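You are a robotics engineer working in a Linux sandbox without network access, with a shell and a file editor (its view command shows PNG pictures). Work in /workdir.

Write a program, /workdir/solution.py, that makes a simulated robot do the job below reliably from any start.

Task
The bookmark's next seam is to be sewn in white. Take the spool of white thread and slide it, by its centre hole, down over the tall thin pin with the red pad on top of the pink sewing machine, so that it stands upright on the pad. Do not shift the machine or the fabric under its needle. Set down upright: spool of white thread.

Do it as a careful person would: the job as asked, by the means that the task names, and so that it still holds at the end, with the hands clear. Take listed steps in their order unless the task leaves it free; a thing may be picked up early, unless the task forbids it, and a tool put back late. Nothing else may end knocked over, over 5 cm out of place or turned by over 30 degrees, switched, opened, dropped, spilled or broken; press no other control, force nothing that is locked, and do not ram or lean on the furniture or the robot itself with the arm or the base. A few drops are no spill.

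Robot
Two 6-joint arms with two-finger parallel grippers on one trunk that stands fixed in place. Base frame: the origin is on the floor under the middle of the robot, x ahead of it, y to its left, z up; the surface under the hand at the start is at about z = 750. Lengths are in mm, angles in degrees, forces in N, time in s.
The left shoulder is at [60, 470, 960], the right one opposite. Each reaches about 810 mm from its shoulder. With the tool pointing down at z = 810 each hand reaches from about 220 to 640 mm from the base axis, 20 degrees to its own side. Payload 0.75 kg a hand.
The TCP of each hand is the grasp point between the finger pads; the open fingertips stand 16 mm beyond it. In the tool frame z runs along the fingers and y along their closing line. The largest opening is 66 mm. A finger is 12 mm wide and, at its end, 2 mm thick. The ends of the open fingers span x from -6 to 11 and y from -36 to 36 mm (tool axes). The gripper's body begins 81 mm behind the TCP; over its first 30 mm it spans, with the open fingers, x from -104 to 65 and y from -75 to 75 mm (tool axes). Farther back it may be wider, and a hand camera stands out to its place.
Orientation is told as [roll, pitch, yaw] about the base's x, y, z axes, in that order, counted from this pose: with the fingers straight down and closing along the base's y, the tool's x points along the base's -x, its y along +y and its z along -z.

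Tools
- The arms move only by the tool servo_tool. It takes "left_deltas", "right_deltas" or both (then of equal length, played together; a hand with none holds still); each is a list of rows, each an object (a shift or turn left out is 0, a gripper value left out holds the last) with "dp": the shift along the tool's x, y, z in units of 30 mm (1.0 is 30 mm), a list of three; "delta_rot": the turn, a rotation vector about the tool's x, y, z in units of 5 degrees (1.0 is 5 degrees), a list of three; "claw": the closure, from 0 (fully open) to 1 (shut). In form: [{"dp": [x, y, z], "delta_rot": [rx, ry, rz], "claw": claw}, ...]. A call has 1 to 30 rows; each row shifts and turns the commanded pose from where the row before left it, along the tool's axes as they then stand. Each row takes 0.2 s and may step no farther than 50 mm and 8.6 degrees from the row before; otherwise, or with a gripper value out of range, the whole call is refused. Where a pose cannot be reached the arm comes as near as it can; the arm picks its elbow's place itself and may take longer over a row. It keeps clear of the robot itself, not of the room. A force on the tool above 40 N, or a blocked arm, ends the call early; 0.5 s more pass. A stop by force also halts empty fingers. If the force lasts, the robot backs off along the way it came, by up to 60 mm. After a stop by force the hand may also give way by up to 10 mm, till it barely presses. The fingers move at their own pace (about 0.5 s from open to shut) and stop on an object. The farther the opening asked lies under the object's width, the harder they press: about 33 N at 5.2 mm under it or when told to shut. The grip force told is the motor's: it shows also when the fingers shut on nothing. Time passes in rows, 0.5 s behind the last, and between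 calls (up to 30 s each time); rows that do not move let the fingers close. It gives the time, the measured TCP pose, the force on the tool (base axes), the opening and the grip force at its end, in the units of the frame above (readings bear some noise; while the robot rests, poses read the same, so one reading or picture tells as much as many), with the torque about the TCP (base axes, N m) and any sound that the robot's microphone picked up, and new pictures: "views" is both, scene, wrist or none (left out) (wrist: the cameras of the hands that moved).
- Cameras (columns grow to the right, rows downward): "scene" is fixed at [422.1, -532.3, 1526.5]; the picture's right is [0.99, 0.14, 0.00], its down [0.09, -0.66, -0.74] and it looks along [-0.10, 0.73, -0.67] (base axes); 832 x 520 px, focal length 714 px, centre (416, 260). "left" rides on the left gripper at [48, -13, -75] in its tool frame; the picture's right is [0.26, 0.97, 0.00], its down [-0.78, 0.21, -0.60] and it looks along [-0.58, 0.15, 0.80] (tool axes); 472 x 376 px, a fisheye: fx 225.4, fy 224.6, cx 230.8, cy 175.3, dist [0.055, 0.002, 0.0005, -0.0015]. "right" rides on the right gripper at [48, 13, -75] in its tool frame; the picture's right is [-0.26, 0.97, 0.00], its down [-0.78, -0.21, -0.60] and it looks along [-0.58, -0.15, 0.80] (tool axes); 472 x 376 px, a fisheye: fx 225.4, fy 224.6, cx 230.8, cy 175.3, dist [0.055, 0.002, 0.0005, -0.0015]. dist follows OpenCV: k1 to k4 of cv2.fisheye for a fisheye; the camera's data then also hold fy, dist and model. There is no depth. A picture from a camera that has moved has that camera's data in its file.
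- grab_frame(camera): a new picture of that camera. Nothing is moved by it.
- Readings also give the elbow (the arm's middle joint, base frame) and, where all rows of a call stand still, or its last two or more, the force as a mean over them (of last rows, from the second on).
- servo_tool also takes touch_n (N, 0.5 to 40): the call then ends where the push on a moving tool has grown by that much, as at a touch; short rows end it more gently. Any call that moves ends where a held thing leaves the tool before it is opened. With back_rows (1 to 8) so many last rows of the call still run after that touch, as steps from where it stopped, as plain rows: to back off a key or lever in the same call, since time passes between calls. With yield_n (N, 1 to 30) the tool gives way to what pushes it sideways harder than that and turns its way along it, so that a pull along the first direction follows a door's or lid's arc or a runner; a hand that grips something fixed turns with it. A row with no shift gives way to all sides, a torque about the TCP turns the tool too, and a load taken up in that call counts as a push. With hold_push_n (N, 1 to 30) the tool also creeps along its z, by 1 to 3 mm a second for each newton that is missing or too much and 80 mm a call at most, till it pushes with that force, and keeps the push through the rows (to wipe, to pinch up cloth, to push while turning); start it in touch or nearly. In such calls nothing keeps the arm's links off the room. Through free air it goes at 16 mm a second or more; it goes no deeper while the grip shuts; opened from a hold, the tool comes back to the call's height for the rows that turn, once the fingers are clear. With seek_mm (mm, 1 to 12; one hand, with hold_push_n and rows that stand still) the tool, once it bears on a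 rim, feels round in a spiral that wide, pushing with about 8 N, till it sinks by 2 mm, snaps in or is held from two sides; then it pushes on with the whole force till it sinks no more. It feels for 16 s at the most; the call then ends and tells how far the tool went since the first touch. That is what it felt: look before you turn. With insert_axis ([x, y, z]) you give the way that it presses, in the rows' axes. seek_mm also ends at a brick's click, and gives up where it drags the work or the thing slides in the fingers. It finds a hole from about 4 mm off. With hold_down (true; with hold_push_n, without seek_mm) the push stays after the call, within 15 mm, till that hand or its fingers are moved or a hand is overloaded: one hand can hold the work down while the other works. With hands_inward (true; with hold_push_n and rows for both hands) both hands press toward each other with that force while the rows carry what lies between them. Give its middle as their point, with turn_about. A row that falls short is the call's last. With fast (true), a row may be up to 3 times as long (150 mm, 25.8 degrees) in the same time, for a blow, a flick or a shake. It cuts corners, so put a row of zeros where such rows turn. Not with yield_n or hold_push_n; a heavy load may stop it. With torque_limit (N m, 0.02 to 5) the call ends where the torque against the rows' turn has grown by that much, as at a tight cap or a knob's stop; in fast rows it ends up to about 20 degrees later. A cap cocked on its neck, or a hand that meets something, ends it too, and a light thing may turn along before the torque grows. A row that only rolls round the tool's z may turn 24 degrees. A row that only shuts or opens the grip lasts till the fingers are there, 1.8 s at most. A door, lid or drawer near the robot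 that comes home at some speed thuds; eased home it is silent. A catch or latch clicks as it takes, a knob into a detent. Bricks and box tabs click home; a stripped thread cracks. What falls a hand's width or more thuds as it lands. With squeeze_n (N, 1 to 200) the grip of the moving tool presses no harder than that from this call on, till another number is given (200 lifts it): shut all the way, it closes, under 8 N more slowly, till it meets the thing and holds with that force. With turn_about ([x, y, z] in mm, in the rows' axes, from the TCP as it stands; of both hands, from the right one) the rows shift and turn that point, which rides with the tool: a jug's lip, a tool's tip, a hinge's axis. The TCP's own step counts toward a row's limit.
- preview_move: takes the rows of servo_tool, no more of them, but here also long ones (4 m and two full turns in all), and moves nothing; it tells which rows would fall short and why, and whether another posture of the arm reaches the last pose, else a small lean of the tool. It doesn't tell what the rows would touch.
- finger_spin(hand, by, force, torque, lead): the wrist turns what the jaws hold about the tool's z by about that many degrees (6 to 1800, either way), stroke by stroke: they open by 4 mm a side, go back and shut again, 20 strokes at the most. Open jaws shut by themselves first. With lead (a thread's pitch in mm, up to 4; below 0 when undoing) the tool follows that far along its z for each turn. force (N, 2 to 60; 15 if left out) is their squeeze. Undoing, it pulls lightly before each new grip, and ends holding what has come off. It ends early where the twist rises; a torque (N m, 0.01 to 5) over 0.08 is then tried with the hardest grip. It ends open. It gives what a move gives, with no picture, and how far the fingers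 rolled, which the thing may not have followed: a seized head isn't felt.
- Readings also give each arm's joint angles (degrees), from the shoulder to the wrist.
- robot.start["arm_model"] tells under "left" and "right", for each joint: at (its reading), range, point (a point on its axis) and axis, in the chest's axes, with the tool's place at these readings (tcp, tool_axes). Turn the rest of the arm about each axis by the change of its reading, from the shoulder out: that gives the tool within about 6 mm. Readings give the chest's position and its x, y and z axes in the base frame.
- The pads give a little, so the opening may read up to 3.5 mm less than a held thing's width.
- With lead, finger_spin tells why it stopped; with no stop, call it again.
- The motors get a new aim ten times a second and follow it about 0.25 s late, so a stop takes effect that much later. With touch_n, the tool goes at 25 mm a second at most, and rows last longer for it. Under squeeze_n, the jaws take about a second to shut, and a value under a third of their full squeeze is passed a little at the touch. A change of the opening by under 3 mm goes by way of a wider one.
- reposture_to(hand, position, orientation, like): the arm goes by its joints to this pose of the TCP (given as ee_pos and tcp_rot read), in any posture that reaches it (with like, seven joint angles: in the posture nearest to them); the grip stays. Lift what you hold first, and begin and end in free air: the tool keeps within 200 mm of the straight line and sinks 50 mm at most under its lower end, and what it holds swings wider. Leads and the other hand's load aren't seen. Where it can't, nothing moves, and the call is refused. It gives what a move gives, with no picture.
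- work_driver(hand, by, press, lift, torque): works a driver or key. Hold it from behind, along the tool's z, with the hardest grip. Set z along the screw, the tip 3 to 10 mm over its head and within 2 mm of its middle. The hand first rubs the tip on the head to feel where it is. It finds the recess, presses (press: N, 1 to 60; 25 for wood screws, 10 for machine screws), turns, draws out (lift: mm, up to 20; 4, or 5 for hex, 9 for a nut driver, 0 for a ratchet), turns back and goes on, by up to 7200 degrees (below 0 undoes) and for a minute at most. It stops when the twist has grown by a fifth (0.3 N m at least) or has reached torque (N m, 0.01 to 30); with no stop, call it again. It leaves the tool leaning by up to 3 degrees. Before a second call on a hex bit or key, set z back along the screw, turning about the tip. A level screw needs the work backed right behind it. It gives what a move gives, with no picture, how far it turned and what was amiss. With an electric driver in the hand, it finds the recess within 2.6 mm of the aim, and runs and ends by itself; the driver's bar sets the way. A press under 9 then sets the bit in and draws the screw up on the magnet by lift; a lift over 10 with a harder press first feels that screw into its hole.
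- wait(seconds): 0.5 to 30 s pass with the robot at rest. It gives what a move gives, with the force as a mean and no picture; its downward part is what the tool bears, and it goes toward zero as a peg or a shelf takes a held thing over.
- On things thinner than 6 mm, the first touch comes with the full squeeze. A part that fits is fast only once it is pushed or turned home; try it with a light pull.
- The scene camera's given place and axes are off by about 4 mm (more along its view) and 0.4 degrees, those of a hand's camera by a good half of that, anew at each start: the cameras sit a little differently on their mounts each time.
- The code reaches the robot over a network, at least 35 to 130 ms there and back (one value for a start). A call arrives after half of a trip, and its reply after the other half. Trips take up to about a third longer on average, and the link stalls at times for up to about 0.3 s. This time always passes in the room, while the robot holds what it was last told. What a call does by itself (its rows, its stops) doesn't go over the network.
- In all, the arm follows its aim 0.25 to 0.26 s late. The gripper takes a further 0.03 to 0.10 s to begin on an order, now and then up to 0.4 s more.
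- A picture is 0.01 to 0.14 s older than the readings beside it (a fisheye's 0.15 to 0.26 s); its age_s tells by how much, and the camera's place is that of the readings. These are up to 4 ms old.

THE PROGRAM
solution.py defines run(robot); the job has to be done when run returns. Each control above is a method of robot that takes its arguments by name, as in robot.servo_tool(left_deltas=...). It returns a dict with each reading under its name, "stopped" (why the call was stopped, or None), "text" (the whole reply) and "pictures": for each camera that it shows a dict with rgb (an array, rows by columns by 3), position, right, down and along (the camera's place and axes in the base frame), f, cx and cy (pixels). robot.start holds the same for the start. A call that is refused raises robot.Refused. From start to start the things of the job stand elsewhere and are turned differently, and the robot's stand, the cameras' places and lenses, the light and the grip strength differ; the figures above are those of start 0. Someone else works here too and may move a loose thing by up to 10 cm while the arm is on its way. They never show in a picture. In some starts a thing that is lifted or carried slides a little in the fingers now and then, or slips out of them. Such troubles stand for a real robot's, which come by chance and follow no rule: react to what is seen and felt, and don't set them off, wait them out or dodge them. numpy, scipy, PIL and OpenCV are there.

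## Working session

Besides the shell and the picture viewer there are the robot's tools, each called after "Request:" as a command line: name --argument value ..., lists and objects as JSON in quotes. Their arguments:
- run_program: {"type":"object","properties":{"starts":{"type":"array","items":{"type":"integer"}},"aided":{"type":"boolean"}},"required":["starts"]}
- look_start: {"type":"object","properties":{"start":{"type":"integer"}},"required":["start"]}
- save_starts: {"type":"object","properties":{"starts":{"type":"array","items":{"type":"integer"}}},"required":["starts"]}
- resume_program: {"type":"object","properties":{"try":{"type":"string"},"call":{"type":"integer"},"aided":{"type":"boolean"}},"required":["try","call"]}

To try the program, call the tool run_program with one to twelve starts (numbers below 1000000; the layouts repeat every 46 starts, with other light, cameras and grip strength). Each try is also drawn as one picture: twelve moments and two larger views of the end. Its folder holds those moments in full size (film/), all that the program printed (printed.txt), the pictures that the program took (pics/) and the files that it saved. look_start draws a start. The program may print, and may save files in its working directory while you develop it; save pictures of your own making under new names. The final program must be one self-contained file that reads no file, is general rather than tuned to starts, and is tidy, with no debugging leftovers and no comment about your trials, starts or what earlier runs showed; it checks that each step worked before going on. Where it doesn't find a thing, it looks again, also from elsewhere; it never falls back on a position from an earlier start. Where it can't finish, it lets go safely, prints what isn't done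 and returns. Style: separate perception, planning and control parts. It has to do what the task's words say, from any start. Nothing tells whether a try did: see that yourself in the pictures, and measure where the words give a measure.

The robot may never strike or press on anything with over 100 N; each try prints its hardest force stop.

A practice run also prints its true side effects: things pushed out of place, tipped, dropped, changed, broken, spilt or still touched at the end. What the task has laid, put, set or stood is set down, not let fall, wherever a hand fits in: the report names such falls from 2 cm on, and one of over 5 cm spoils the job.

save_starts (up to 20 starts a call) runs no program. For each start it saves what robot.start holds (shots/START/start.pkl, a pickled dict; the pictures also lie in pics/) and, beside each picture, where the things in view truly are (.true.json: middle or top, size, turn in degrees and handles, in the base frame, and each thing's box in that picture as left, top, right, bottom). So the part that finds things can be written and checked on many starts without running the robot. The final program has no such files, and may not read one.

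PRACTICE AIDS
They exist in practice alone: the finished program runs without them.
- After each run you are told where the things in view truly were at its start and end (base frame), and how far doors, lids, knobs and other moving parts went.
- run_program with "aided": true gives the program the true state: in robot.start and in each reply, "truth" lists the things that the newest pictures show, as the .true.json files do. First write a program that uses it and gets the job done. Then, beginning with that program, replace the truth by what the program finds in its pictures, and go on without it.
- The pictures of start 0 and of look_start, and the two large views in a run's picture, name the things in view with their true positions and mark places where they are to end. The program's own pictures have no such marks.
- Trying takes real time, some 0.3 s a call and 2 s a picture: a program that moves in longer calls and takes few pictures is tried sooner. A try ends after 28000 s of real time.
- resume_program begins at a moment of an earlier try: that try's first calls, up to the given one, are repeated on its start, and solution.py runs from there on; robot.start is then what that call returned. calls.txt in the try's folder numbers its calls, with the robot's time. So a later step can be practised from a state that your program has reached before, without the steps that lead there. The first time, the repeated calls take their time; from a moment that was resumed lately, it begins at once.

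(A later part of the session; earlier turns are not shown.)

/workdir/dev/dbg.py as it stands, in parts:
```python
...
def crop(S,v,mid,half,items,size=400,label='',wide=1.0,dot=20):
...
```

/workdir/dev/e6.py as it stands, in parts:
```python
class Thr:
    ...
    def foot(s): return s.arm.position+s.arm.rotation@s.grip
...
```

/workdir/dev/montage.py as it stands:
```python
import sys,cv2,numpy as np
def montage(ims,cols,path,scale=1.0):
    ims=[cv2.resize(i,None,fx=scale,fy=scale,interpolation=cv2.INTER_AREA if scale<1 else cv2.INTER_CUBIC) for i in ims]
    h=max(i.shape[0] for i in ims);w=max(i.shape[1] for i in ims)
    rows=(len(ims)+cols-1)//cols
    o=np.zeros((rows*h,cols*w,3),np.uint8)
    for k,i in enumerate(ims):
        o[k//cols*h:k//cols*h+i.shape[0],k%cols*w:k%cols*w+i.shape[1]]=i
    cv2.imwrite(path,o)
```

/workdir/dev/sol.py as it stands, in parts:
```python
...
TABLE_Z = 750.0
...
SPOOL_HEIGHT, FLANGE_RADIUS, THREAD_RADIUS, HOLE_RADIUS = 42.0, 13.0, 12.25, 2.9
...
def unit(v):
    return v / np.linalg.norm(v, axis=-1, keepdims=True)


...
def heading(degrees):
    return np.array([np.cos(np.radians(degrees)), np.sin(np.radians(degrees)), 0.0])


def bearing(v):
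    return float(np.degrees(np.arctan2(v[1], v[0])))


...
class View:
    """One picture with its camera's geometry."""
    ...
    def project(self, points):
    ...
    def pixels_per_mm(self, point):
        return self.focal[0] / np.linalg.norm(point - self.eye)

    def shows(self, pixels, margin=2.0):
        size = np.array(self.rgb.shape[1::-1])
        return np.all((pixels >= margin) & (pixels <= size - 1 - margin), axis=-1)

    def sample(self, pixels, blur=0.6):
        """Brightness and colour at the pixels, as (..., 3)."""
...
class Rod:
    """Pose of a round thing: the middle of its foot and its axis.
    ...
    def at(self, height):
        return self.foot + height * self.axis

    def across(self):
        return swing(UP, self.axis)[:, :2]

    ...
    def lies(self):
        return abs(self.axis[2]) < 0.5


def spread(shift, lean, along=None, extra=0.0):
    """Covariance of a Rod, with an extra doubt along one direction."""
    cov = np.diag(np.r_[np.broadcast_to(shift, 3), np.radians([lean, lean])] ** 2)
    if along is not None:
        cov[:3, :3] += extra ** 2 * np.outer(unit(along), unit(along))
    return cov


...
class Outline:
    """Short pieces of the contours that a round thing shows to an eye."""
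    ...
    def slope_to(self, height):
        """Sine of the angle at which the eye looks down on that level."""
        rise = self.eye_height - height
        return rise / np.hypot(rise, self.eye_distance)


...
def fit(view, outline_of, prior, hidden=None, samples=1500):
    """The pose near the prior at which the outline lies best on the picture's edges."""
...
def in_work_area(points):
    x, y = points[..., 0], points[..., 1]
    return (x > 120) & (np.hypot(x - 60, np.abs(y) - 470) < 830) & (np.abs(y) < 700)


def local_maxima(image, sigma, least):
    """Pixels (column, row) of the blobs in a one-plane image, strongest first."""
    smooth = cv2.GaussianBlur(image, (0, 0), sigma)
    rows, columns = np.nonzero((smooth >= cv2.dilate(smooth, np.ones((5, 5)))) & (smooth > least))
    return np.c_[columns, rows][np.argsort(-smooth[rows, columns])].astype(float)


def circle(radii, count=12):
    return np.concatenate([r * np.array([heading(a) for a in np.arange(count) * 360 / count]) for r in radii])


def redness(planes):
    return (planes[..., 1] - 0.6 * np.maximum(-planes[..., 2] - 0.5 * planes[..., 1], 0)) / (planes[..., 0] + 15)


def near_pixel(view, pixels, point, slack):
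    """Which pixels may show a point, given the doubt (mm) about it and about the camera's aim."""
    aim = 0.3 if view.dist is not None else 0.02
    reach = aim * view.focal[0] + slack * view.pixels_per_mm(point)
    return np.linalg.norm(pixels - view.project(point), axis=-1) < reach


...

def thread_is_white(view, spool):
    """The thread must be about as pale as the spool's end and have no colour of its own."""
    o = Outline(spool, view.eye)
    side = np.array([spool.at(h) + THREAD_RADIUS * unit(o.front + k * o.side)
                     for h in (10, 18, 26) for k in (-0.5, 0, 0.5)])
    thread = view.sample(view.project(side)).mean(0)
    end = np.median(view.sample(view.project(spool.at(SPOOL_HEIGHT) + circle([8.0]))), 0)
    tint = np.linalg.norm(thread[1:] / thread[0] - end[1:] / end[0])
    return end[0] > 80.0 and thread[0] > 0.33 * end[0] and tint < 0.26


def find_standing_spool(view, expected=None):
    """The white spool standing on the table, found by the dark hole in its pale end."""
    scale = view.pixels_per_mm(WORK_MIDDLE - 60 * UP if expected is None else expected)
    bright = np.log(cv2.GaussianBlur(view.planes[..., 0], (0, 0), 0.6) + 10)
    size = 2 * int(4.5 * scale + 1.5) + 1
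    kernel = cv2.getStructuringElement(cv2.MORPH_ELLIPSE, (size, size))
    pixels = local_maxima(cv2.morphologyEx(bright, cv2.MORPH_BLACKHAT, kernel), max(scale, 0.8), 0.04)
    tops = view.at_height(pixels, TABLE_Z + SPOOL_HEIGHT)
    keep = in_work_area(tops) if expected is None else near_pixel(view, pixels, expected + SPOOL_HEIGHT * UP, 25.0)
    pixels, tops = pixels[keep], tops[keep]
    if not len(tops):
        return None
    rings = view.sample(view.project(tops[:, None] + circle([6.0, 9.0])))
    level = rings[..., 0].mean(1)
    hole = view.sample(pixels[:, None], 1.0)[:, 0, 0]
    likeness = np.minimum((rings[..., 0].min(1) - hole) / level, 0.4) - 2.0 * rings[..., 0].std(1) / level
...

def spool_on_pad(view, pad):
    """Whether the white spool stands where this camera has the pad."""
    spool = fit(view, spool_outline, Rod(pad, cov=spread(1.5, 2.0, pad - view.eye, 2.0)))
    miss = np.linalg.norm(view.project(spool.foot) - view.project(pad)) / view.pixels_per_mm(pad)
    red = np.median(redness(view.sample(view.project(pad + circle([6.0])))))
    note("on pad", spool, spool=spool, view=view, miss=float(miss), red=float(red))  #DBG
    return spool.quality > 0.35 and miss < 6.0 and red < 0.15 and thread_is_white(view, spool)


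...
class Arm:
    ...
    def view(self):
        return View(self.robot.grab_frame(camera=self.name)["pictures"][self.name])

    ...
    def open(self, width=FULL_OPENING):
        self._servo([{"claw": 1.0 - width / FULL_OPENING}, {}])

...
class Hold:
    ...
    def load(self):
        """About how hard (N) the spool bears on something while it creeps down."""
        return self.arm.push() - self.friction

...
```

```bash
cd /workdir && cut -c1-330 runs/017_start78/printed.txt | grep -v -e '^left_' -e '^right_' -e '^chest' | head -40
```

```text
dict_keys(['stopped', 'text', 'left hand would fall short', 'truth', 'pictures'])
left hand would fall short: row 1, 15, 16, 17, 18, 19, 20, 21, 22, 23, 24, 25, 26, 27, 28, 29, 30 (row 1: the arm can't take that pose from this posture; short by 168.0 mm and 18.0 degrees; no clear posture reaches the last pose from here)
55 -78 -120 776 limit x 513.0 the arm can't take that pose from this posture 168.0 mine None
55 -78 -70 826 limit x 444.0 the arm can't take that pose from this posture 99.0 mine 128.2
50 -60 0 776 limit x 466.0 the arm can't take that pose from this posture 121.0 mine 131.2
50 -40 100 776 limit x 292.0 the arm would meet the robot's body 7.0 mine -1.5
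50 -100 0 776 limit x 468.0 the arm can't take that pose from this posture 123.0 mine 116.3
50 -120 0 776 limit x 468.0 the arm can't take that pose from this posture 123.0 mine None
0 0 0 776 limit x 468.0 the arm can't take that pose from this posture 123.0 mine None
-15 0 0 776 limit x 468.0 the arm can't take that pose from this posture 123.0 mine None
0 -90 0 776 limit x 239.0 the arm would meet the robot's body 8.0 mine -6.0
30 -180 40 776 limit x 187.0 the arm would meet the robot's body 4.0 mine -0.8
-40 0 0 771 limit x 473.0 the arm can't take that pose from this posture 128.0 mine None
-40 -60 0 771 limit x 473.0 the arm can't take that pose from this posture 128.0 mine None
50 -60 0 860 limit x 382.0 the arm can't take that pose from this posture 37.0 mine 121.7
45 -75 50 776 limit x 476.0 the arm can't take that pose from this posture 131.0 mine 133.1
{'stopped': None, 'text': 'every row is in reach', 'every row is in reach': '', 'truth': [{'name': 'spool of white thread', 'centre': [299.0, -120.0, 771.0], 'size': [26.0, 26.0, 42.0], 'yaw': 85.0, 'tilt': 0, 'foot_top_z': [750.0, 792.0]}, {'name': 'spool pin', 'top': [572.0, 10.0, 969.0], 'size': [27.0, 27.0], 'yaw': -90.0}, {
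```

```bash
cd /workdir && for d in runs/01[1-4]*; do echo -n "$(basename $d) "; grep ' held ' $d/out.txt | grep -o 'spool.q=[0-9.]*' | cut -d= -f2 | sort | sed -n '1p;2p;$p' | tr '\n' ' '; echo -n '| '; done; echo
cat > dev/x2.py <<'E'
import sys;sys.path.insert(0,'/workdir/dev')
from dbg import *
S=load();S.note=lambda *a,**k:None
from sol import *
ims=[]
for s in (65,78,37,38,39,40,41):
    L=pickle.load(open(f'/workdir/runs/016_start{s}/log.pkl','rb'))['log']
    es=[e for e in L if e['tag']=='search' and e['rod'] is None]
    T=np.array(L[-1]['truth'][0]);row=[]
    for e in es[:1]+[e for e in es if e['pic'].get('model')=='fisheye']:
        v=View(e['pic']);p=v.project(T)
        if v.shows(p,10) and len(row)<7: row.append(crop(S,v,p,55*v.pixels_per_mm(T)+(25 if v.dist is not None else 0),[],size=170))
    row+=[np.zeros_like(row[0])]*(7-len(row));ims.append(np.hstack(row))
cv2.imwrite('/workdir/view/a.png',np.vstack(ims))
E
python dev/x2.py
```

```text
011_start0 0.56 0.59 0.61 | 011_start35 0.46 0.46 0.61 | 011_start42 0.51 0.52 0.62 | 011_start5 0.61 0.65 0.73 | 012_start13 0.53 0.54 0.58 | 012_start42 0.49 0.51 0.67 | 012_start7 0.62 0.62 0.67 | 013_start10 0.53 0.53 0.68 | 013_start12 0.48 0.50 0.57 | 013_start14 0.61 0.62 0.67 | 013_start15 0.44 0.45 0.58 | 013_start16 0.49 0.58 0.64 | 013_start26 0.54 0.55 0.68 | 013_start27 0.46 0.46 0.58 | 013_start30 0.53 0.53 0.65 | 013_start33 0.52 0.58 0.65 | 013_start8 0.57 0.58 0.67 | 014_start64 0.44 0.44 0.62 | 014_start65 | 014_start66 0.52 0.52 0.65 | 014_start67 0.56 0.56 0.66 | 014_start68 0.48 0.54 0.63 | 014_start69 0.43 0.47 0.62 | 014_start70 0.50 0.58 0.64 | 014_start71 0.45 0.47 0.53 | 014_start74 0.53 0.54 0.65 | 014_start75 0.44 0.46 0.60 | 014_start77 0.47 0.52 0.60 | 014_start78 | 
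```

View /workdir/view/a.png

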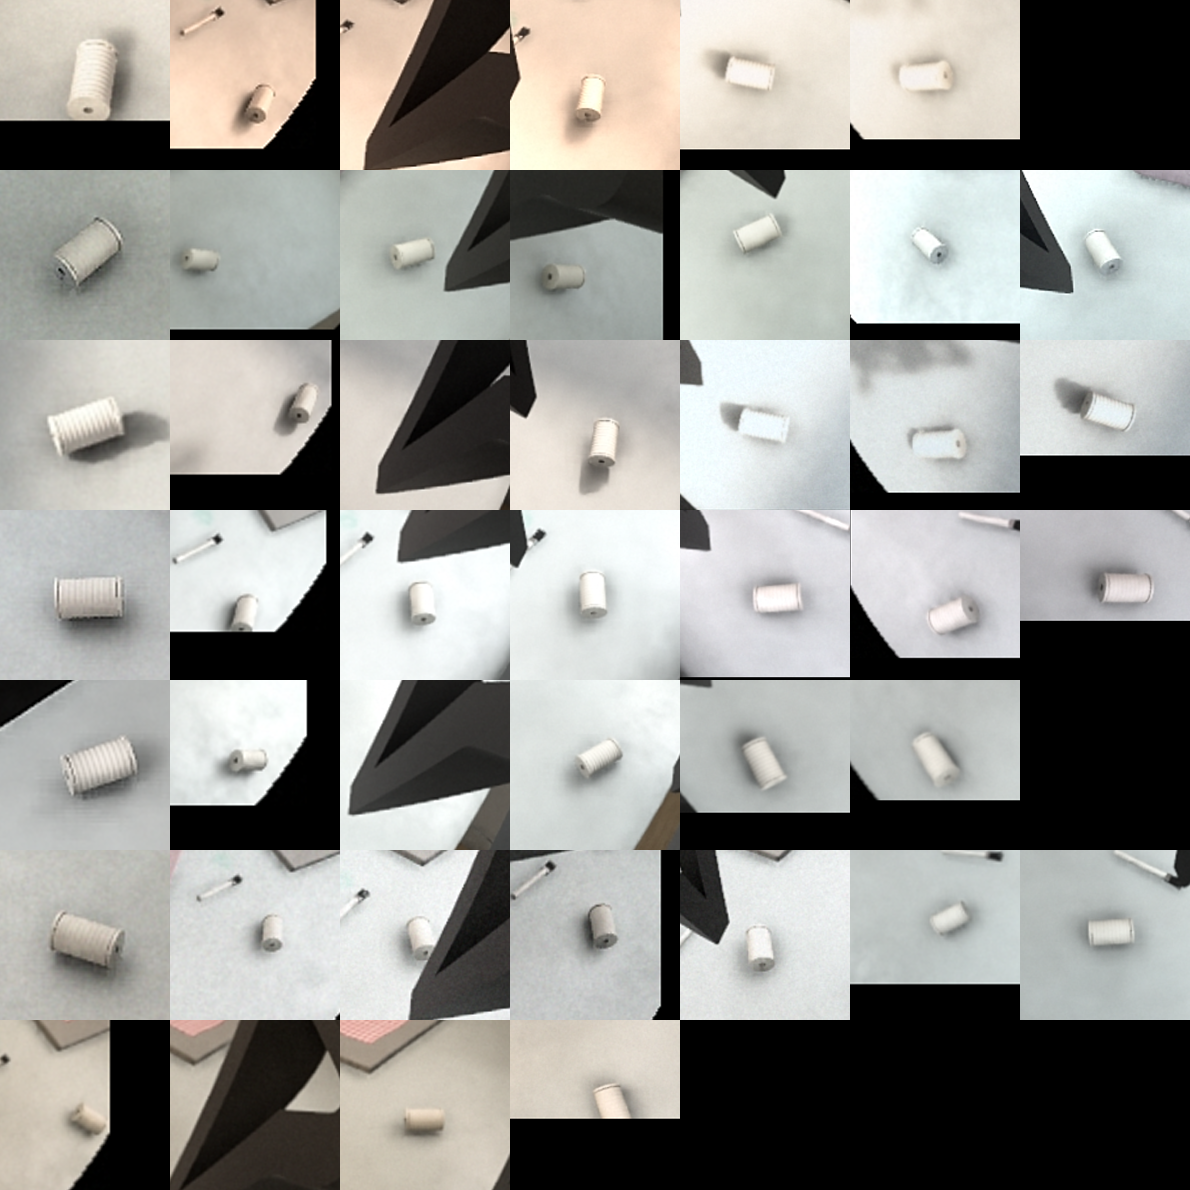

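```bash
cd /workdir && cat > dev/ed.py <<'E'
def sub(f,a,b,n=1):
    f='/workdir/src/'+f
    s=open(f).read();assert s.count(a)>=1,(f,a);open(f,'w').write(s.replace(a,b,n))
def between(f,a,b,new):
    f='/workdir/src/'+f
    s=open(f).read();i=s.index(a);j=s.index(b,i);open(f,'w').write(s[:i]+new+s[j:])
E
cd dev && python - <<'E'
from ed import *
F='2_find.py'
between(F,'def thread_is_white','def find_standing_spool','''def thread_is_white(view, spool):
    """The thread must be pale and have no more colour than the light can give it."""
    o = Outline(spool, view.eye)
    side = np.array([spool.at(h) + THREAD_RADIUS * unit(o.front + k * o.side)
                     for h in (10, 18, 26) for k in (-0.5, 0, 0.5)])
    thread = view.sample(view.project(side)).mean(0)
    return thread[0] > 65.0 and np.linalg.norm(thread[1:]) < 0.31 * thread[0]


''')
sub(F,'''def redness(planes):''','''def disc(radius):
    return cv2.getStructuringElement(cv2.MORPH_ELLIPSE, (2 * radius + 1, 2 * radius + 1))


def redness(planes):''')
sub(F,'''    size = 2 * int(4.5 * scale + 1.5) + 1
    kernel = cv2.getStructuringElement(cv2.MORPH_ELLIPSE, (size, size))
    pixels = local_maxima(cv2.morphologyEx(bright, cv2.MORPH_BLACKHAT, kernel), max(scale, 0.8), 0.04)
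''','''    holes = cv2.morphologyEx(bright, cv2.MORPH_BLACKHAT, disc(int(4.5 * scale + 1.5)))
    pixels = local_maxima(holes, max(scale, 0.8), 0.04)
''')
sub(F,'''def spool_on_pad(''','''def pale_patches(view):
    """Places on the table that are a spool's width across and paler than all around them, palest first."""
    xs, ys = np.arange(100.0, 850.0, 2.5), np.arange(-700.0, 700.0, 2.5)
    grid = np.stack(np.broadcast_arrays(xs, ys[:, None], TABLE_Z + FLANGE_RADIUS), -1)
    pixels = view.project(grid)
    bright = np.log(np.where(view.shows(pixels), view.sample(pixels)[..., 0], 255.0) + 10).astype(np.float32)
    ground = cv2.morphologyEx(bright, cv2.MORPH_OPEN, disc(9))
    patches = cv2.morphologyEx(bright - ground, cv2.MORPH_OPEN, disc(2)) * (ground > np.log(80.0))
    columns, rows = local_maxima(patches, 3.0, 0.015).astype(int).T
    return grid[rows, columns]


def find_lying_spool(view, expected=None):
    """The white spool lying on its side on the table."""
    middles = pale_patches(view)
    keep = in_work_area(middles) if expected is None else near_pixel(view, view.project(middles), expected, 25.0)
    fixed = view.dist is None
    best = None
    for middle, azimuth in product(middles[keep][:10], (0.0, 45.0, 90.0, 135.0)):
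        sight, sideways = middle - view.eye, heading(azimuth + 90.0)
        prior = Rod(middle - SPOOL_HEIGHT / 2 * heading(azimuth), heading(azimuth))
        turning = np.radians(15.0) * np.r_[-SPOOL_HEIGHT / 2 * sideways, sideways @ prior.across()]
        depth = 3.0 if fixed else 0.1 * np.linalg.norm(sight)
        prior.cov = spread([3.5, 3.5, 1.5], 0.4 if fixed else 4.0, sight, depth) + np.outer(turning, turning)
        spool = fit(view, spool_outline, prior, samples=500)
        if spool.quality > (0.45 if best is None else best.quality) and thread_is_white(view, spool):
            best = spool
    return best


def find_spool(view, expected=None):
    """The white spool on the table, anywhere or near the pose in which it is expected."""
    if expected is None:
        return find_standing_spool(view) or find_lying_spool(view)
    if expected.lies():
        return find_lying_spool(view, expected.at(SPOOL_HEIGHT / 2))
    return find_standing_spool(view, expected.foot)


def spool_on_pad(''')
E
cat > x3.py <<'E'
import sys;sys.path.insert(0,'/workdir/dev')
from dbg import *
S=load();S.note=lambda *a,**k:None
from sol import *
for s in map(int,sys.argv[1:]):
    L=pickle.load(open(f'/workdir/runs/016_start{s}/log.pkl','rb'))['log']
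    es=[e for e in L if e['tag']=='search' and e['rod'] is None]
    T=np.array(L[-1]['truth'][0]);out=''
    for e in es[:1]+[e for e in es if e['pic'].get('model')=='fisheye']:
        v=View(e['pic']);p=v.project(T);t0=time.time()
        P=pale_patches(v);P=P[in_work_area(P)]
        d=np.linalg.norm(v.project(P)-p,axis=1) if len(P) else np.array([999])
        a=find_standing_spool(v);b=find_lying_spool(v)
        f=lambda r:'-' if r is None else f'q{r.quality:.2f} d{np.linalg.norm(r.at(21)-T):.0f} az{bearing(r.axis)%180:.0f}'
        print(s,'S' if v.dist is None else 'H',int(v.shows(p,8)),f'{v.pixels_per_mm(T):.2f}','rank',d.argmin(),f'{d.min():.0f}px','| stand',f(a),'| lie',f(b),f'{time.time()-t0:.1f}s')
E
(python x3.py 65 78 37 38 > /tmp/a.txt &  python x3.py 39 40 41 > /tmp/b.txt; wait); cat /tmp/a.txt /tmp/b.txt
```

```text
65 S 1 0.84 rank 7 4px | stand q0.57 d41 az16 | lie q0.63 d5 az120 5.7s
65 H 1 0.34 rank 32 13px | stand q0.57 d798 az61 | lie q0.60 d558 az68 6.0s
65 H 1 0.61 rank 64 31px | stand - | lie q0.73 d513 az79 5.3s
65 H 0 0.47 rank 13 18px | stand - | lie q0.57 d240 az116 6.2s
65 H 1 0.74 rank 7 9px | stand - | lie q0.69 d449 az91 6.2s
65 H 0 0.37 rank 19 87px | stand q0.54 d793 az94 | lie q0.65 d912 az121 7.4s
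65 H 0 0.46 rank 2 9px | stand - | lie q0.67 d69 az141 5.4s
65 H 1 0.89 rank 8 21px | stand - | lie q0.73 d30 az118 6.5s
65 H 1 0.73 rank 11 8px | stand - | lie q0.57 d383 az130 6.0s
65 H 0 0.80 rank 8 20px | stand - | lie q0.68 d34 az120 5.8s
65 H 0 0.56 rank 38 69px | stand - | lie q0.56 d453 az136 5.5s
78 S 1 0.70 rank 10 3px | stand q0.40 d449 az153 | lie q0.65 d493 az1 5.4s
78 H 1 0.39 rank 41 11px | stand - | lie q0.65 d479 az87 5.5s
78 H 1 0.72 rank 11 12px | stand - | lie q0.54 d329 az73 6.0s
78 H 1 0.59 rank 43 11px | stand - | lie q0.51 d322 az40 6.1s
78 H 1 0.79 rank 6 22px | stand - | lie q0.74 d48 az66 6.0s
78 H 0 0.45 rank 27 46px | stand q0.51 d683 az34 | lie q0.64 d454 az82 8.3s
78 H 1 0.40 rank 5 9px | stand - | lie q0.67 d48 az72 6.1s
78 H 1 0.75 rank 18 6px | stand - | lie q0.63 d829 az87 6.0s
78 H 1 0.59 rank 7 13px | stand - | lie q0.69 d24 az72 7.4s
78 H 1 0.80 rank 13 6px | stand - | lie q0.66 d515 az75 5.3s
78 H 0 0.45 rank 46 52px | stand - | lie q0.60 d433 az43 6.4s
37 S 1 0.65 rank 5 4px | stand - | lie q0.72 d3 az117 6.1s
37 H 1 0.36 rank 40 24px | stand - | lie q0.64 d522 az95 5.5s
37 H 1 0.64 rank 45 27px | stand - | lie q0.58 d736 az23 8.3s
37 H 0 0.49 rank 54 12px | stand - | lie q0.49 d300 az109 9.7s
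37 H 1 0.78 rank 7 14px | stand - | lie q0.71 d32 az118 6.6s
37 H 0 0.39 rank 5 226px | stand - | lie q0.58 d585 az99 6.7s
37 H 0 0.45 rank 57 27px | stand - | lie q0.50 d432 az82 8.5s
37 H 1 0.87 rank 10 6px | stand - | lie q0.63 d502 az109 6.6s
37 H 1 0.69 rank 10 14px | stand - | lie q0.62 d389 az176 6.6s
37 H 1 0.83 rank 5 12px | stand - | lie q0.72 d28 az116 6.5s
37 H 0 0.53 rank 33 70px | stand - | lie q0.58 d457 az138 6.5s
38 S 1 0.71 rank 26 3px | stand - | lie q0.61 d392 az166 6.9s
38 H 1 0.36 rank 48 8px | stand q0.56 d853 az72 | lie q0.60 d555 az84 6.9s
38 H 1 0.58 rank 24 10px | stand - | lie q0.57 d427 az157 6.8s
38 H 0 0.42 rank 79 48px | stand q0.58 d822 az42 | lie q0.51 d665 az38 6.5s
38 H 1 0.80 rank 8 2px | stand - | lie q0.67 d5 az129 5.7s
38 H 0 0.39 rank 15 87px | stand - | lie q0.57 d583 az68 7.6s
38 H 0 0.44 rank 72 37px | stand - | lie q0.62 d620 az74 6.3s
38 H 1 0.87 rank 8 10px | stand q0.45 d272 az20 | lie q0.72 d13 az136 6.2s
38 H 1 0.67 rank 64 13px | stand q0.45 d394 az36 | lie q0.64 d573 az50 6.1s
38 H 1 0.84 rank 7 18px | stand - | lie q0.66 d595 az120 6.0s
38 H 0 0.52 rank 30 55px | stand - | lie q0.53 d275 az73 6.2s
39 S 1 0.71 rank 8 10px | stand - | lie q0.53 d721 az7 5.8s
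39 H 1 0.35 rank 0 9px | stand - | lie q0.65 d572 az88 5.7s
39 H 1 0.62 rank 0 40px | stand - | lie q0.63 d528 az68 5.6s
39 H 0 0.47 rank 37 27px | stand q0.58 d827 az31 | lie q0.65 d925 az136 5.8s
39 H 1 0.77 rank 10 9px | stand - | lie q0.63 d360 az166 6.4s
39 H 0 0.37 rank 22 99px | stand q0.53 d778 az161 | lie q0.69 d591 az85 6.9s
39 H 0 0.46 rank 38 88px | stand - | lie q0.59 d330 az38 5.7s
39 H 1 0.89 rank 5 5px | stand - | lie q0.61 d29 az69 6.5s
39 H 1 0.72 rank 4 5px | stand - | lie q0.57 d523 az51 5.9s
39 H 0 0.83 rank 39 62px | stand - | lie q0.58 d763 az43 5.6s
39 H 0 0.55 rank 39 67px | stand - | lie q0.57 d689 az133 5.7s
40 S 1 0.70 rank 46 2px | stand - | lie q0.57 d516 az179 5.8s
40 H 1 0.34 rank 9 7px | stand - | lie q0.63 d536 az86 5.5s
40 H 1 0.63 rank 8 3px | stand - | lie q0.59 d7 az139 5.9s
40 H 1 0.46 rank 18 4px | stand - | lie q0.51 d632 az48 7.5s
40 H 1 0.73 rank 8 10px | stand - | lie q0.65 d14 az138 6.4s
40 H 0 0.39 rank 15 81px | stand - | lie q0.66 d570 az96 6.2s
40 H 1 0.44 rank 1 15px | stand - | lie q0.60 d83 az147 6.5s
40 H 1 0.83 rank 10 4px | stand - | lie q0.61 d358 az111 5.4s
40 H 1 0.69 rank 4 17px | stand q0.49 d391 az85 | lie q0.68 d319 az89 5.3s
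40 H 1 0.77 rank 6 4px | stand - | lie q0.68 d6 az133 5.8s
40 H 0 0.53 rank 47 40px | stand - | lie q0.56 d405 az73 6.3s
41 S 0 0.85 rank 33 123px | stand q0.40 d483 az73 | lie q0.52 d807 az179 7.1s
41 H 1 0.30 rank 43 4px | stand q0.51 d921 az150 | lie q0.53 d248 az124 6.8s
41 H 1 0.49 rank 3 32px | stand - | lie q0.69 d631 az72 6.7s
41 H 0 0.39 rank 40 40px | stand - | lie q0.54 d381 az41 6.2s
41 H 1 0.61 rank 35 5px | stand - | lie q0.60 d410 az90 8.7s
41 H 0 0.32 rank 24 115px | stand q0.56 d815 az8 | lie q0.56 d686 az91 7.1s
41 H 0 0.51 rank 67 49px | stand - | lie q0.64 d750 az93 6.8s
41 H 0 0.86 rank 20 21px | stand - | lie q0.67 d603 az47 7.1s
41 H 1 0.86 rank 9 14px | stand - | lie q0.75 d24 az40 6.4s
41 H 0 0.68 rank 46 63px | stand - | lie q0.56 d823 az5 6.4s
41 H 0 0.69 rank 15 88px | stand - | lie q0.53 d346 az96 7.2s
```

```bash
cd /workdir/dev && cat > x4.py <<'E'
import sys;sys.path.insert(0,'/workdir/dev')
from dbg import *
S=load();S.note=lambda *a,**k:None
from sol import *
ims=[]
for s in (65,78,37,38,39,40,41):
    L=pickle.load(open(f'/workdir/runs/016_start{s}/log.pkl','rb'))['log']
    es=[e for e in L if e['tag']=='search' and e['rod'] is None]
    for e in es[:1]+[e for e in es if e['pic'].get('model')=='fisheye']:
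        v=View(e['pic']);a=find_standing_spool(v)
        if a is None and v.dist is None and s in (78,38,39,40,41): a=find_lying_spool(v)
        if a is not None: ims.append(crop(S,v,v.project(a.at(21)),60*v.pixels_per_mm(a.foot),[(spool_outline,a)],size=200,label=f'{s} {a.foot.round()}\nq{a.quality:.2f} s{v.pixels_per_mm(a.foot):.2f}',dot=10))
ims+=[np.zeros_like(ims[0])]*(-len(ims)%6)
cv2.imwrite('/workdir/view/a.png',np.vstack([np.hstack(ims[i:i+6]) for i in range(0,len(ims),6)]))
E
python x4.py
```

```text
(no output)
```

View /workdir/view/a.png

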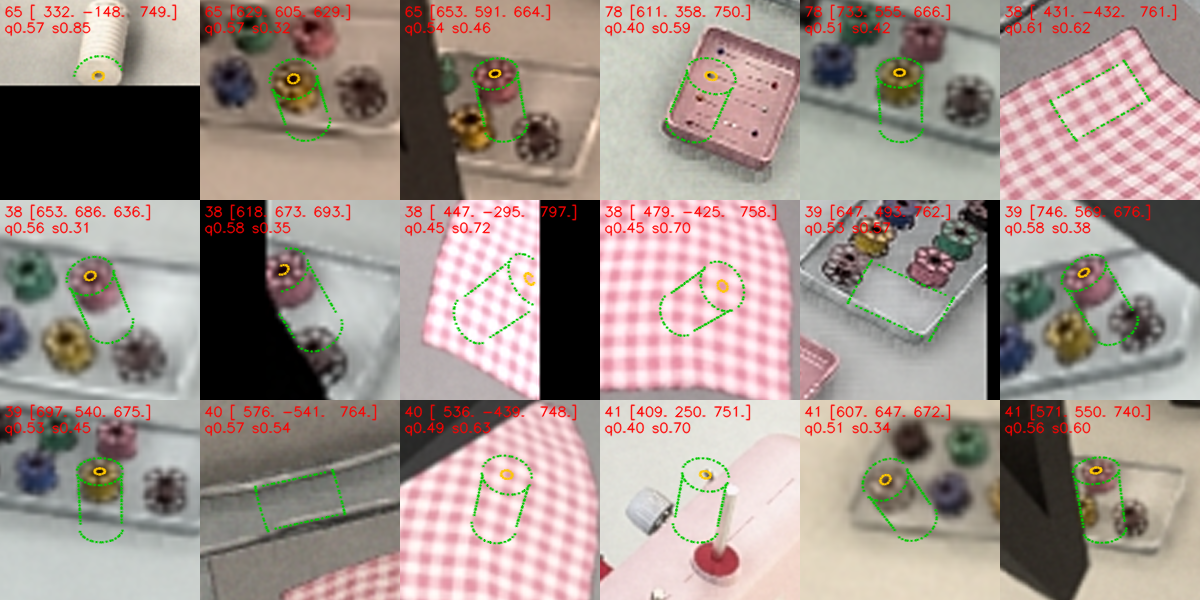

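```bash
cd /workdir/dev && cat > x5.py <<'E'
import sys;sys.path.insert(0,'/workdir/dev')
from dbg import *
S=load();S.note=lambda *a,**k:None
from sol import *
import sol
# collect all fitted candidates with truth labels
REC=[];_fit=sol.fit
def fit2(view,o,prior,*a,**k):
    r=_fit(view,o,prior,*a,**k);REC.append(r);return r
sol.fit=fit2
part=int(sys.argv[1]);out=[]
jobs=[]
for s in (65,78,34,37,38,39,40,41):
    L=pickle.load(open(f'/workdir/runs/016_start{s}/log.pkl','rb'))['log']
    es=[e for e in L if e['tag']=='search' and e['rod'] is None];T=np.array(L[-1]['truth'][0])
    for e in es[:1]+[e for e in es if e['pic'].get('model')=='fisheye']: jobs.append((f'd{s}',e['pic'],T,L[-1]['truth'][1]>45,None))
for s in range(60):
    st=pickle.load(open(f'/workdir/shots/{s}/start.pkl','rb'))
    T=np.array([t for t in json.load(open(f'/workdir/shots/{s}/pics/000_scene.true.json'))['things'] if t['name'].startswith('spool of')][0]['centre'])
    jobs.append((f's{s}',st['pictures']['scene'],T,False,None))
for d in sorted(glob.glob('/workdir/runs/01[0-6]*/log.pkl')):
    L=pickle.load(open(d,'rb'))['log'];ex=None
    for e in L:
        if e['tag']=='search' and e['rod'] is not None: ex=e['rod'][0]
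        if e['tag']=='look' and e['truth']: jobs.append((d.split('/')[-2],e['pic'],np.array(e['truth'][0]),False,ex))
for name,pic,T,lies,ex in jobs[part::2]:
    v=View(pic);REC.clear();find_standing_spool(v,ex);st=list(REC);REC.clear()
    if name[0]=='d':
        P=pale_patches(v);P=P[in_work_area(P)]
        d=np.linalg.norm(v.project(P)-v.project(T),axis=1)
        P=np.r_[P[:6],P[np.argsort(d)[:1]]]
        pp=sol.pale_patches;sol.pale_patches=lambda v:P;find_lying_spool(v);sol.pale_patches=pp
    d=lambda r:(r.foot,r.axis,r.quality)
    out.append((name,pic,T,lies,ex,[d(r) for r in st+REC if r.quality>0.35]))
pickle.dump(out,open(f'/tmp/cands{part}.pkl','wb'))
E
(python x5.py 0 & python x5.py 1; wait); ls -la /tmp/cands*
```

```text
-rw-r--r-- 1 agent agent 90090270 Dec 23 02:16 /tmp/cands0.pkl
-rw-r--r-- 1 agent agent 89559426 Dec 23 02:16 /tmp/cands1.pkl
```

```bash
cd /workdir/dev && cat > x6.py <<'E'
import sys;sys.path.insert(0,'/workdir/dev')
from dbg import *
S=load();S.note=lambda *a,**k:None
from sol import *
D=pickle.load(open('/tmp/cands0.pkl','rb'))+pickle.load(open('/tmp/cands1.pkl','rb'))
def feats(view,spool):
    o=Outline(spool,view.eye)
    side=np.array([[spool.at(h)+THREAD_RADIUS*unit(o.front+k*o.side) for h in np.arange(7.,36.,3.5)] for k in (-0.7,0,0.7)])
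    px=view.project(side)
    t=view.sample(px,0.8)
    rough=(t[...,0].std(1)/t[...,0].mean(1)).max()
    end=SPOOL_HEIGHT if o.slope_to(SPOOL_HEIGHT)>0.2 else 0.0 if o.slope_to(0.0)<-0.2 else None
    pts=t.reshape(-1,3)
    if end is not None:
        pts=np.r_[pts,view.sample(view.project(spool.at(end)+circle([8.0])[:,:2]@spool.across().T),0.8)]
    tint=pts[:,1:]/(pts[:,:1]+1)
    motley=np.linalg.norm(tint-tint.mean(0),axis=1).std()+0*0
    motley=np.sqrt(((tint-tint.mean(0))**2).sum(1).mean())
    mid=spool.at(21);sc=view.pixels_per_mm(mid)
    ring=view.project(mid)+circle([32.,40.],24)[:,:2]*sc
    r=view.sample(ring,1.0);med=np.median(r,0)
    odd=np.mean((np.linalg.norm(r[:,1:]/(r[:,:1]+1)-tint.mean(0),axis=1)>0.14)|(np.abs(np.log((r[:,0]+1)/(med[0]+1)))>0.35))
    return rough,motley,odd,t[...,0].mean()/med[0],np.linalg.norm(tint.mean(0)),t[...,0].mean(),sc,view.shows(px).mean()
rows=[]
for name,pic,T,lies,ex,C in D:
    v=View(pic)
    for f,a,q in C:
        r=Rod(f,a,quality=q)
        ang=np.degrees(np.arccos(min(1,unit(r.at(21)-v.eye)@unit(T-v.eye))))
        near=(np.linalg.norm(r.at(21)-T)<12) if v.dist is None else (ang<14 and np.linalg.norm(r.at(21)-T)<90)
        lab=int(near and r.lies()==lies) if not(near and r.lies()!=lies) else 2
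        rows.append((lab,r.lies(),v.dist is None,ex is not None,q,*feats(v,r),r.at(21)[2]-(763 if r.lies() else 771),name,id(pic),r.at(21)))
pickle.dump(rows,open('/tmp/rows.pkl','wb'))
print('q rough motley odd ratio tint level scale shown dz')
for lies in (0,1):
  for fixed,ex in ((1,0),(0,0),(0,1)):
    R=[r for r in rows if r[1]==lies and r[2]==fixed and r[3]==ex]
    best={}
    for r in R:
        if r[0]==1 and (r[-2] not in best or r[4]>best[r[-2]][4]): best[r[-2]]=r
    P=np.array([r[4:14] for r in best.values()]);N=np.array([r[4:14] for r in R if r[0]==0 and r[4]>0.4])
    print('lies',lies,'fixed',fixed,'expected',ex,len(P),len(N))
    if len(P): print(np.percentile(P,[0,5,50,95,100],axis=0))
    if len(N): print(np.percentile(N,[0,10,50,100],axis=0))
E
python x6.py
```

```text
q rough motley odd ratio tint level scale shown dz
lies 0 fixed 1 expected 0 56 43
[[  0.52   0.04   0.     0.     0.64   0.01 127.16   0.52   1.    -4.14]
 [  0.67   0.05   0.01   0.     0.68   0.01 140.91   0.57   1.    -1.69]
 [  0.84   0.08   0.02   0.     0.89   0.05 174.41   0.77   1.     0.29]
 [  0.92   0.12   0.04   0.22   1.07   0.09 232.02   0.82   1.     2.52]
 [  0.94   0.15   0.05   0.73   1.35   0.11 239.84   0.85   1.     2.99]]
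[[  0.4    0.     0.     0.     0.17   0.01  26.88   0.46   0.    -2.  ]
 [  0.4    0.06   0.01   0.     0.59   0.04  95.43   0.5    1.    -1.13]
 [  0.46   0.14   0.05   0.23   0.86   0.11 163.42   0.6    1.    -0.21]
 [  0.87   0.27   0.35   1.     1.15   0.61 224.73   0.87   1.     1.6 ]]
lies 0 fixed 0 expected 0 0 25
[[   0.41    0.02    0.      0.      0.64    0.01   84.      0.25    1.   -121.34]
 [   0.44    0.06    0.03    0.1     0.77    0.05  109.95    0.32    1.    -95.12]
 [   0.5     0.18    0.1     0.4     0.91    0.12  142.68    0.42    1.    -64.58]
 [   0.58    0.51    0.24    0.98    2.3     0.31  232.37    0.77    1.     57.16]]
lies 0 fixed 0 expected 1 77 10
[[  0.68   0.01   0.     0.     0.53   0.01 115.99   0.97   0.07 -11.1 ]
 [  0.75   0.06   0.01   0.     0.57   0.02 117.86   1.     1.    -8.87]
 [  0.91   0.1    0.02   0.06   0.65   0.05 143.23   1.08   1.    -0.01]
 [  1.01   0.14   0.08   0.33   1.13   0.17 200.41   1.12   1.     9.53]
 [  1.02   0.16   0.1    0.77   1.5    0.19 218.97   1.13   1.    20.69]]
[[  0.41   0.1    0.02   0.04   0.64   0.05 134.04   0.61   1.    -9.13]
 [  0.85   0.1    0.02   0.04   0.65   0.05 137.44   0.99   1.    -9.04]
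 [  0.94   0.11   0.02   0.04   0.66   0.05 141.93   1.03   1.    -8.6 ]
 [  0.97   0.14   0.03   0.25   1.1    0.05 212.67   1.04   1.    39.58]]
lies 1 fixed 1 expected 0 6 25
[[  0.49   0.01   0.01   0.     0.97   0.04 174.38   0.65   1.    -3.78]
 [  0.5    0.01   0.01   0.     0.98   0.04 176.53   0.66   1.    -3.58]
 [  0.63   0.02   0.02   0.     1.13   0.05 198.33   0.7    1.    -2.22]
 [  0.72   0.03   0.03   0.05   1.19   0.08 220.38   0.8    1.    -1.03]
 [  0.72   0.03   0.03   0.06   1.2    0.08 223.58   0.83   1.    -0.76]]
[[  0.4    0.02   0.     0.     0.87   0.01 124.38   0.54   0.04  -4.74]
 [  0.41   0.03   0.     0.03   0.95   0.01 149.89   0.56   1.    -4.2 ]
 [  0.47   0.05   0.02   0.23   1.09   0.04 175.24   0.6    1.    -1.1 ]
 [  0.65   0.22   0.33   0.54   1.27   0.26 209.38   0.73   1.     2.01]]
lies 1 fixed 0 expected 0 41 802
[[  0.37   0.     0.     0.     0.88   0.02 172.37   0.27   0.78 -63.05]
 [  0.37   0.     0.     0.     0.97   0.02 183.23   0.33   1.   -53.43]
 [  0.62   0.02   0.01   0.04   1.15   0.03 228.93   0.68   1.   -19.52]
 [  0.74   0.05   0.04   0.44   1.54   0.13 248.2    0.83   1.    10.71]
 [  0.79   0.11   0.07   0.75   4.11   0.16 250.17   0.85   1.    17.5 ]]
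[[   0.4     0.      0.      0.      0.41    0.     62.31    0.15    0.   -209.65]
 [   0.41    0.02    0.      0.17    0.78    0.01  115.86    0.25    1.    -81.06]
 [   0.46    0.09    0.02    0.5     1.17    0.07  168.39    0.37    1.    -14.49]
 [   0.73    0.57    0.28    1.      5.62    0.69  254.26    1.17    1.    130.64]]
lies 1 fixed 0 expected 1 0 0
```

```bash
cd /workdir/dev && python - <<'E'
import pickle,numpy as np
np.set_printoptions(suppress=True,precision=2,linewidth=200)
rows=pickle.load(open('/tmp/rows.pkl','rb'))
def score(r):
    q,rough,motley,odd,ratio,tint,level,sc,shown,dz=r[4:14]
    if level<65 or tint>0.28 or (not r[3] and (sc<0.5 or shown<1)) or abs(dz)>50: return -1
    return q-1.5*motley-0.4*odd-(1.5*rough if r[1] else 0)
for lies in (0,1):
  for fixed,ex in ((1,0),(0,0),(0,1)):
    R=[r for r in rows if r[1]==lies and r[2]==fixed and r[3]==ex]
    best={}
    for r in R:
        if r[0]==1 and (r[-2] not in best or score(r)>score(best[r[-2]])): best[r[-2]]=r
    print('lies',lies,'fixed',fixed,'expected',ex)
    print(' pos',np.sort([score(r) for r in best.values() if r[11]>0.5])[:24])
    for r in sorted([r for r in R if r[0]!=1],key=score)[::-1][:5]: print(' neg',r[0],round(score(r),2),np.array(r[4:14]),r[-3],r[-1].round())
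E
```

```text
lies 0 fixed 1 expected 0
 pos [0.5  0.5  0.56 0.57 0.58 0.64 0.66 0.67 0.69 0.7  0.7  0.71 0.71 0.73 0.74 0.74 0.74 0.74 0.75 0.77 0.77 0.77 0.78 0.78]
 neg 0 0.84 [  0.87   0.06   0.02   0.     0.86   0.03 195.05   0.57   1.     0.58] s53 [ 380. -203.  772.]
 neg 2 0.82 [  0.83   0.08   0.     0.     1.04   0.02 170.63   0.74   1.     2.14] d34 [241. -46. 773.]
 neg 0 0.78 [  0.81   0.09   0.01   0.02   0.75   0.02 136.35   0.69   1.    -0.93] s47 [ 251. -126.  770.]
 neg 0 0.78 [  0.79   0.08   0.01   0.     0.79   0.04 164.83   0.77   1.     0.64] s54 [ 290. -122.  772.]
 neg 0 0.69 [  0.72   0.1    0.02   0.     0.78   0.05 167.12   0.55   1.     0.11] s24 [304. -23. 771.]
lies 0 fixed 0 expected 0
 pos []
 neg 2 0.78 [  0.82   0.13   0.01   0.06   0.86   0.04 136.15   0.94   1.    -0.63] d34 [244. -30. 770.]
 neg 2 0.75 [  0.76   0.09   0.01   0.     0.71   0.02 150.25   0.86   1.    -8.38] d34 [254. -40. 763.]
 neg 2 0.66 [  0.67   0.03   0.01   0.     1.14   0.03 201.58   0.54   1.   -35.52] d34 [254.  -1. 735.]
 neg 2 0.64 [  0.65   0.05   0.01   0.     1.08   0.03 197.9    0.81   1.    -6.91] d34 [254. -29. 764.]
 neg 0 0.4 [  0.49   0.06   0.04   0.06   1.02   0.14 217.39   0.66   1.    -2.27] d40 [ 537. -433.  769.]
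lies 0 fixed 0 expected 1
 pos [0.55 0.57 0.65 0.67 0.68 0.71 0.71 0.73 0.73 0.74 0.74 0.74 0.75 0.77 0.77 0.79 0.79 0.79 0.79 0.8  0.8  0.8  0.81 0.81]
 neg 0 0.92 [  0.97   0.11   0.02   0.04   0.66   0.05 143.89   1.03   1.    -7.9 ] 014_start78 [ 247. -136.  763.]
 neg 0 0.91 [  0.96   0.12   0.02   0.04   0.65   0.05 139.87   1.04   1.    -9.03] 014_start78 [ 243. -135.  762.]
 neg 0 0.9 [  0.95   0.1    0.02   0.04   0.64   0.05 134.04   1.04   1.    -8.61] 014_start78 [ 245. -136.  762.]
 neg 0 0.9 [  0.95   0.1    0.02   0.04   0.66   0.05 147.83   1.03   1.    -7.86] 014_start78 [ 248. -136.  763.]
 neg 0 0.9 [  0.95   0.1    0.02   0.04   0.65   0.05 137.82   1.03   1.    -7.54] 014_start78 [ 247. -136.  763.]
lies 1 fixed 1 expected 0
 pos [0.43 0.48 0.55 0.57 0.64 0.68]
 neg 0 0.52 [  0.57   0.02   0.01   0.     1.02   0.03 124.38   0.54   1.     1.34] d40 [ 597. -542.  764.]
 neg 0 0.45 [  0.61   0.03   0.     0.25   1.26   0.03 190.05   0.55   1.     0.61] d78 [656. 487. 764.]
 neg 0 0.37 [  0.53   0.04   0.     0.23   1.27   0.01 182.94   0.57   1.    -1.3 ] d39 [668. 495. 762.]
 neg 0 0.36 [  0.57   0.02   0.01   0.42   0.98   0.03 171.89   0.57   1.     0.04] d78 [630. 442. 763.]
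 neg 0 0.36 [  0.52   0.05   0.01   0.21   1.27   0.03 209.38   0.62   1.    -0.26] d41 [611. 528. 763.]
lies 1 fixed 0 expected 0
 pos [-1.   -1.   -0.01  0.08  0.14  0.19  0.38  0.44  0.46  0.48  0.49  0.5   0.5   0.53  0.55  0.55  0.57  0.58  0.58  0.58  0.58  0.58  0.62  0.62]
 neg 0 0.46 [  0.56   0.06   0.01   0.     0.77   0.12 130.9    0.5    1.    45.77] d39 [608. -63. 809.]
 neg 0 0.38 [  0.41   0.01   0.01   0.02   1.07   0.03 157.79   0.52   1.     2.24] d40 [ 569. -572.  765.]
 neg 0 0.37 [  0.41   0.01   0.01   0.04   1.07   0.03 158.42   0.52   1.     4.02] d40 [ 562. -569.  767.]
 neg 0 0.36 [  0.55   0.08   0.01   0.17   1.03   0.01 126.44   0.52   1.   -33.96] d37 [650. 545. 729.]
 neg 0 0.34 [  0.46   0.05   0.     0.08   1.06   0.08 125.99   0.67   1.    40.59] d65 [ 470. -523.  804.]
lies 1 fixed 0 expected 1
 pos []
```

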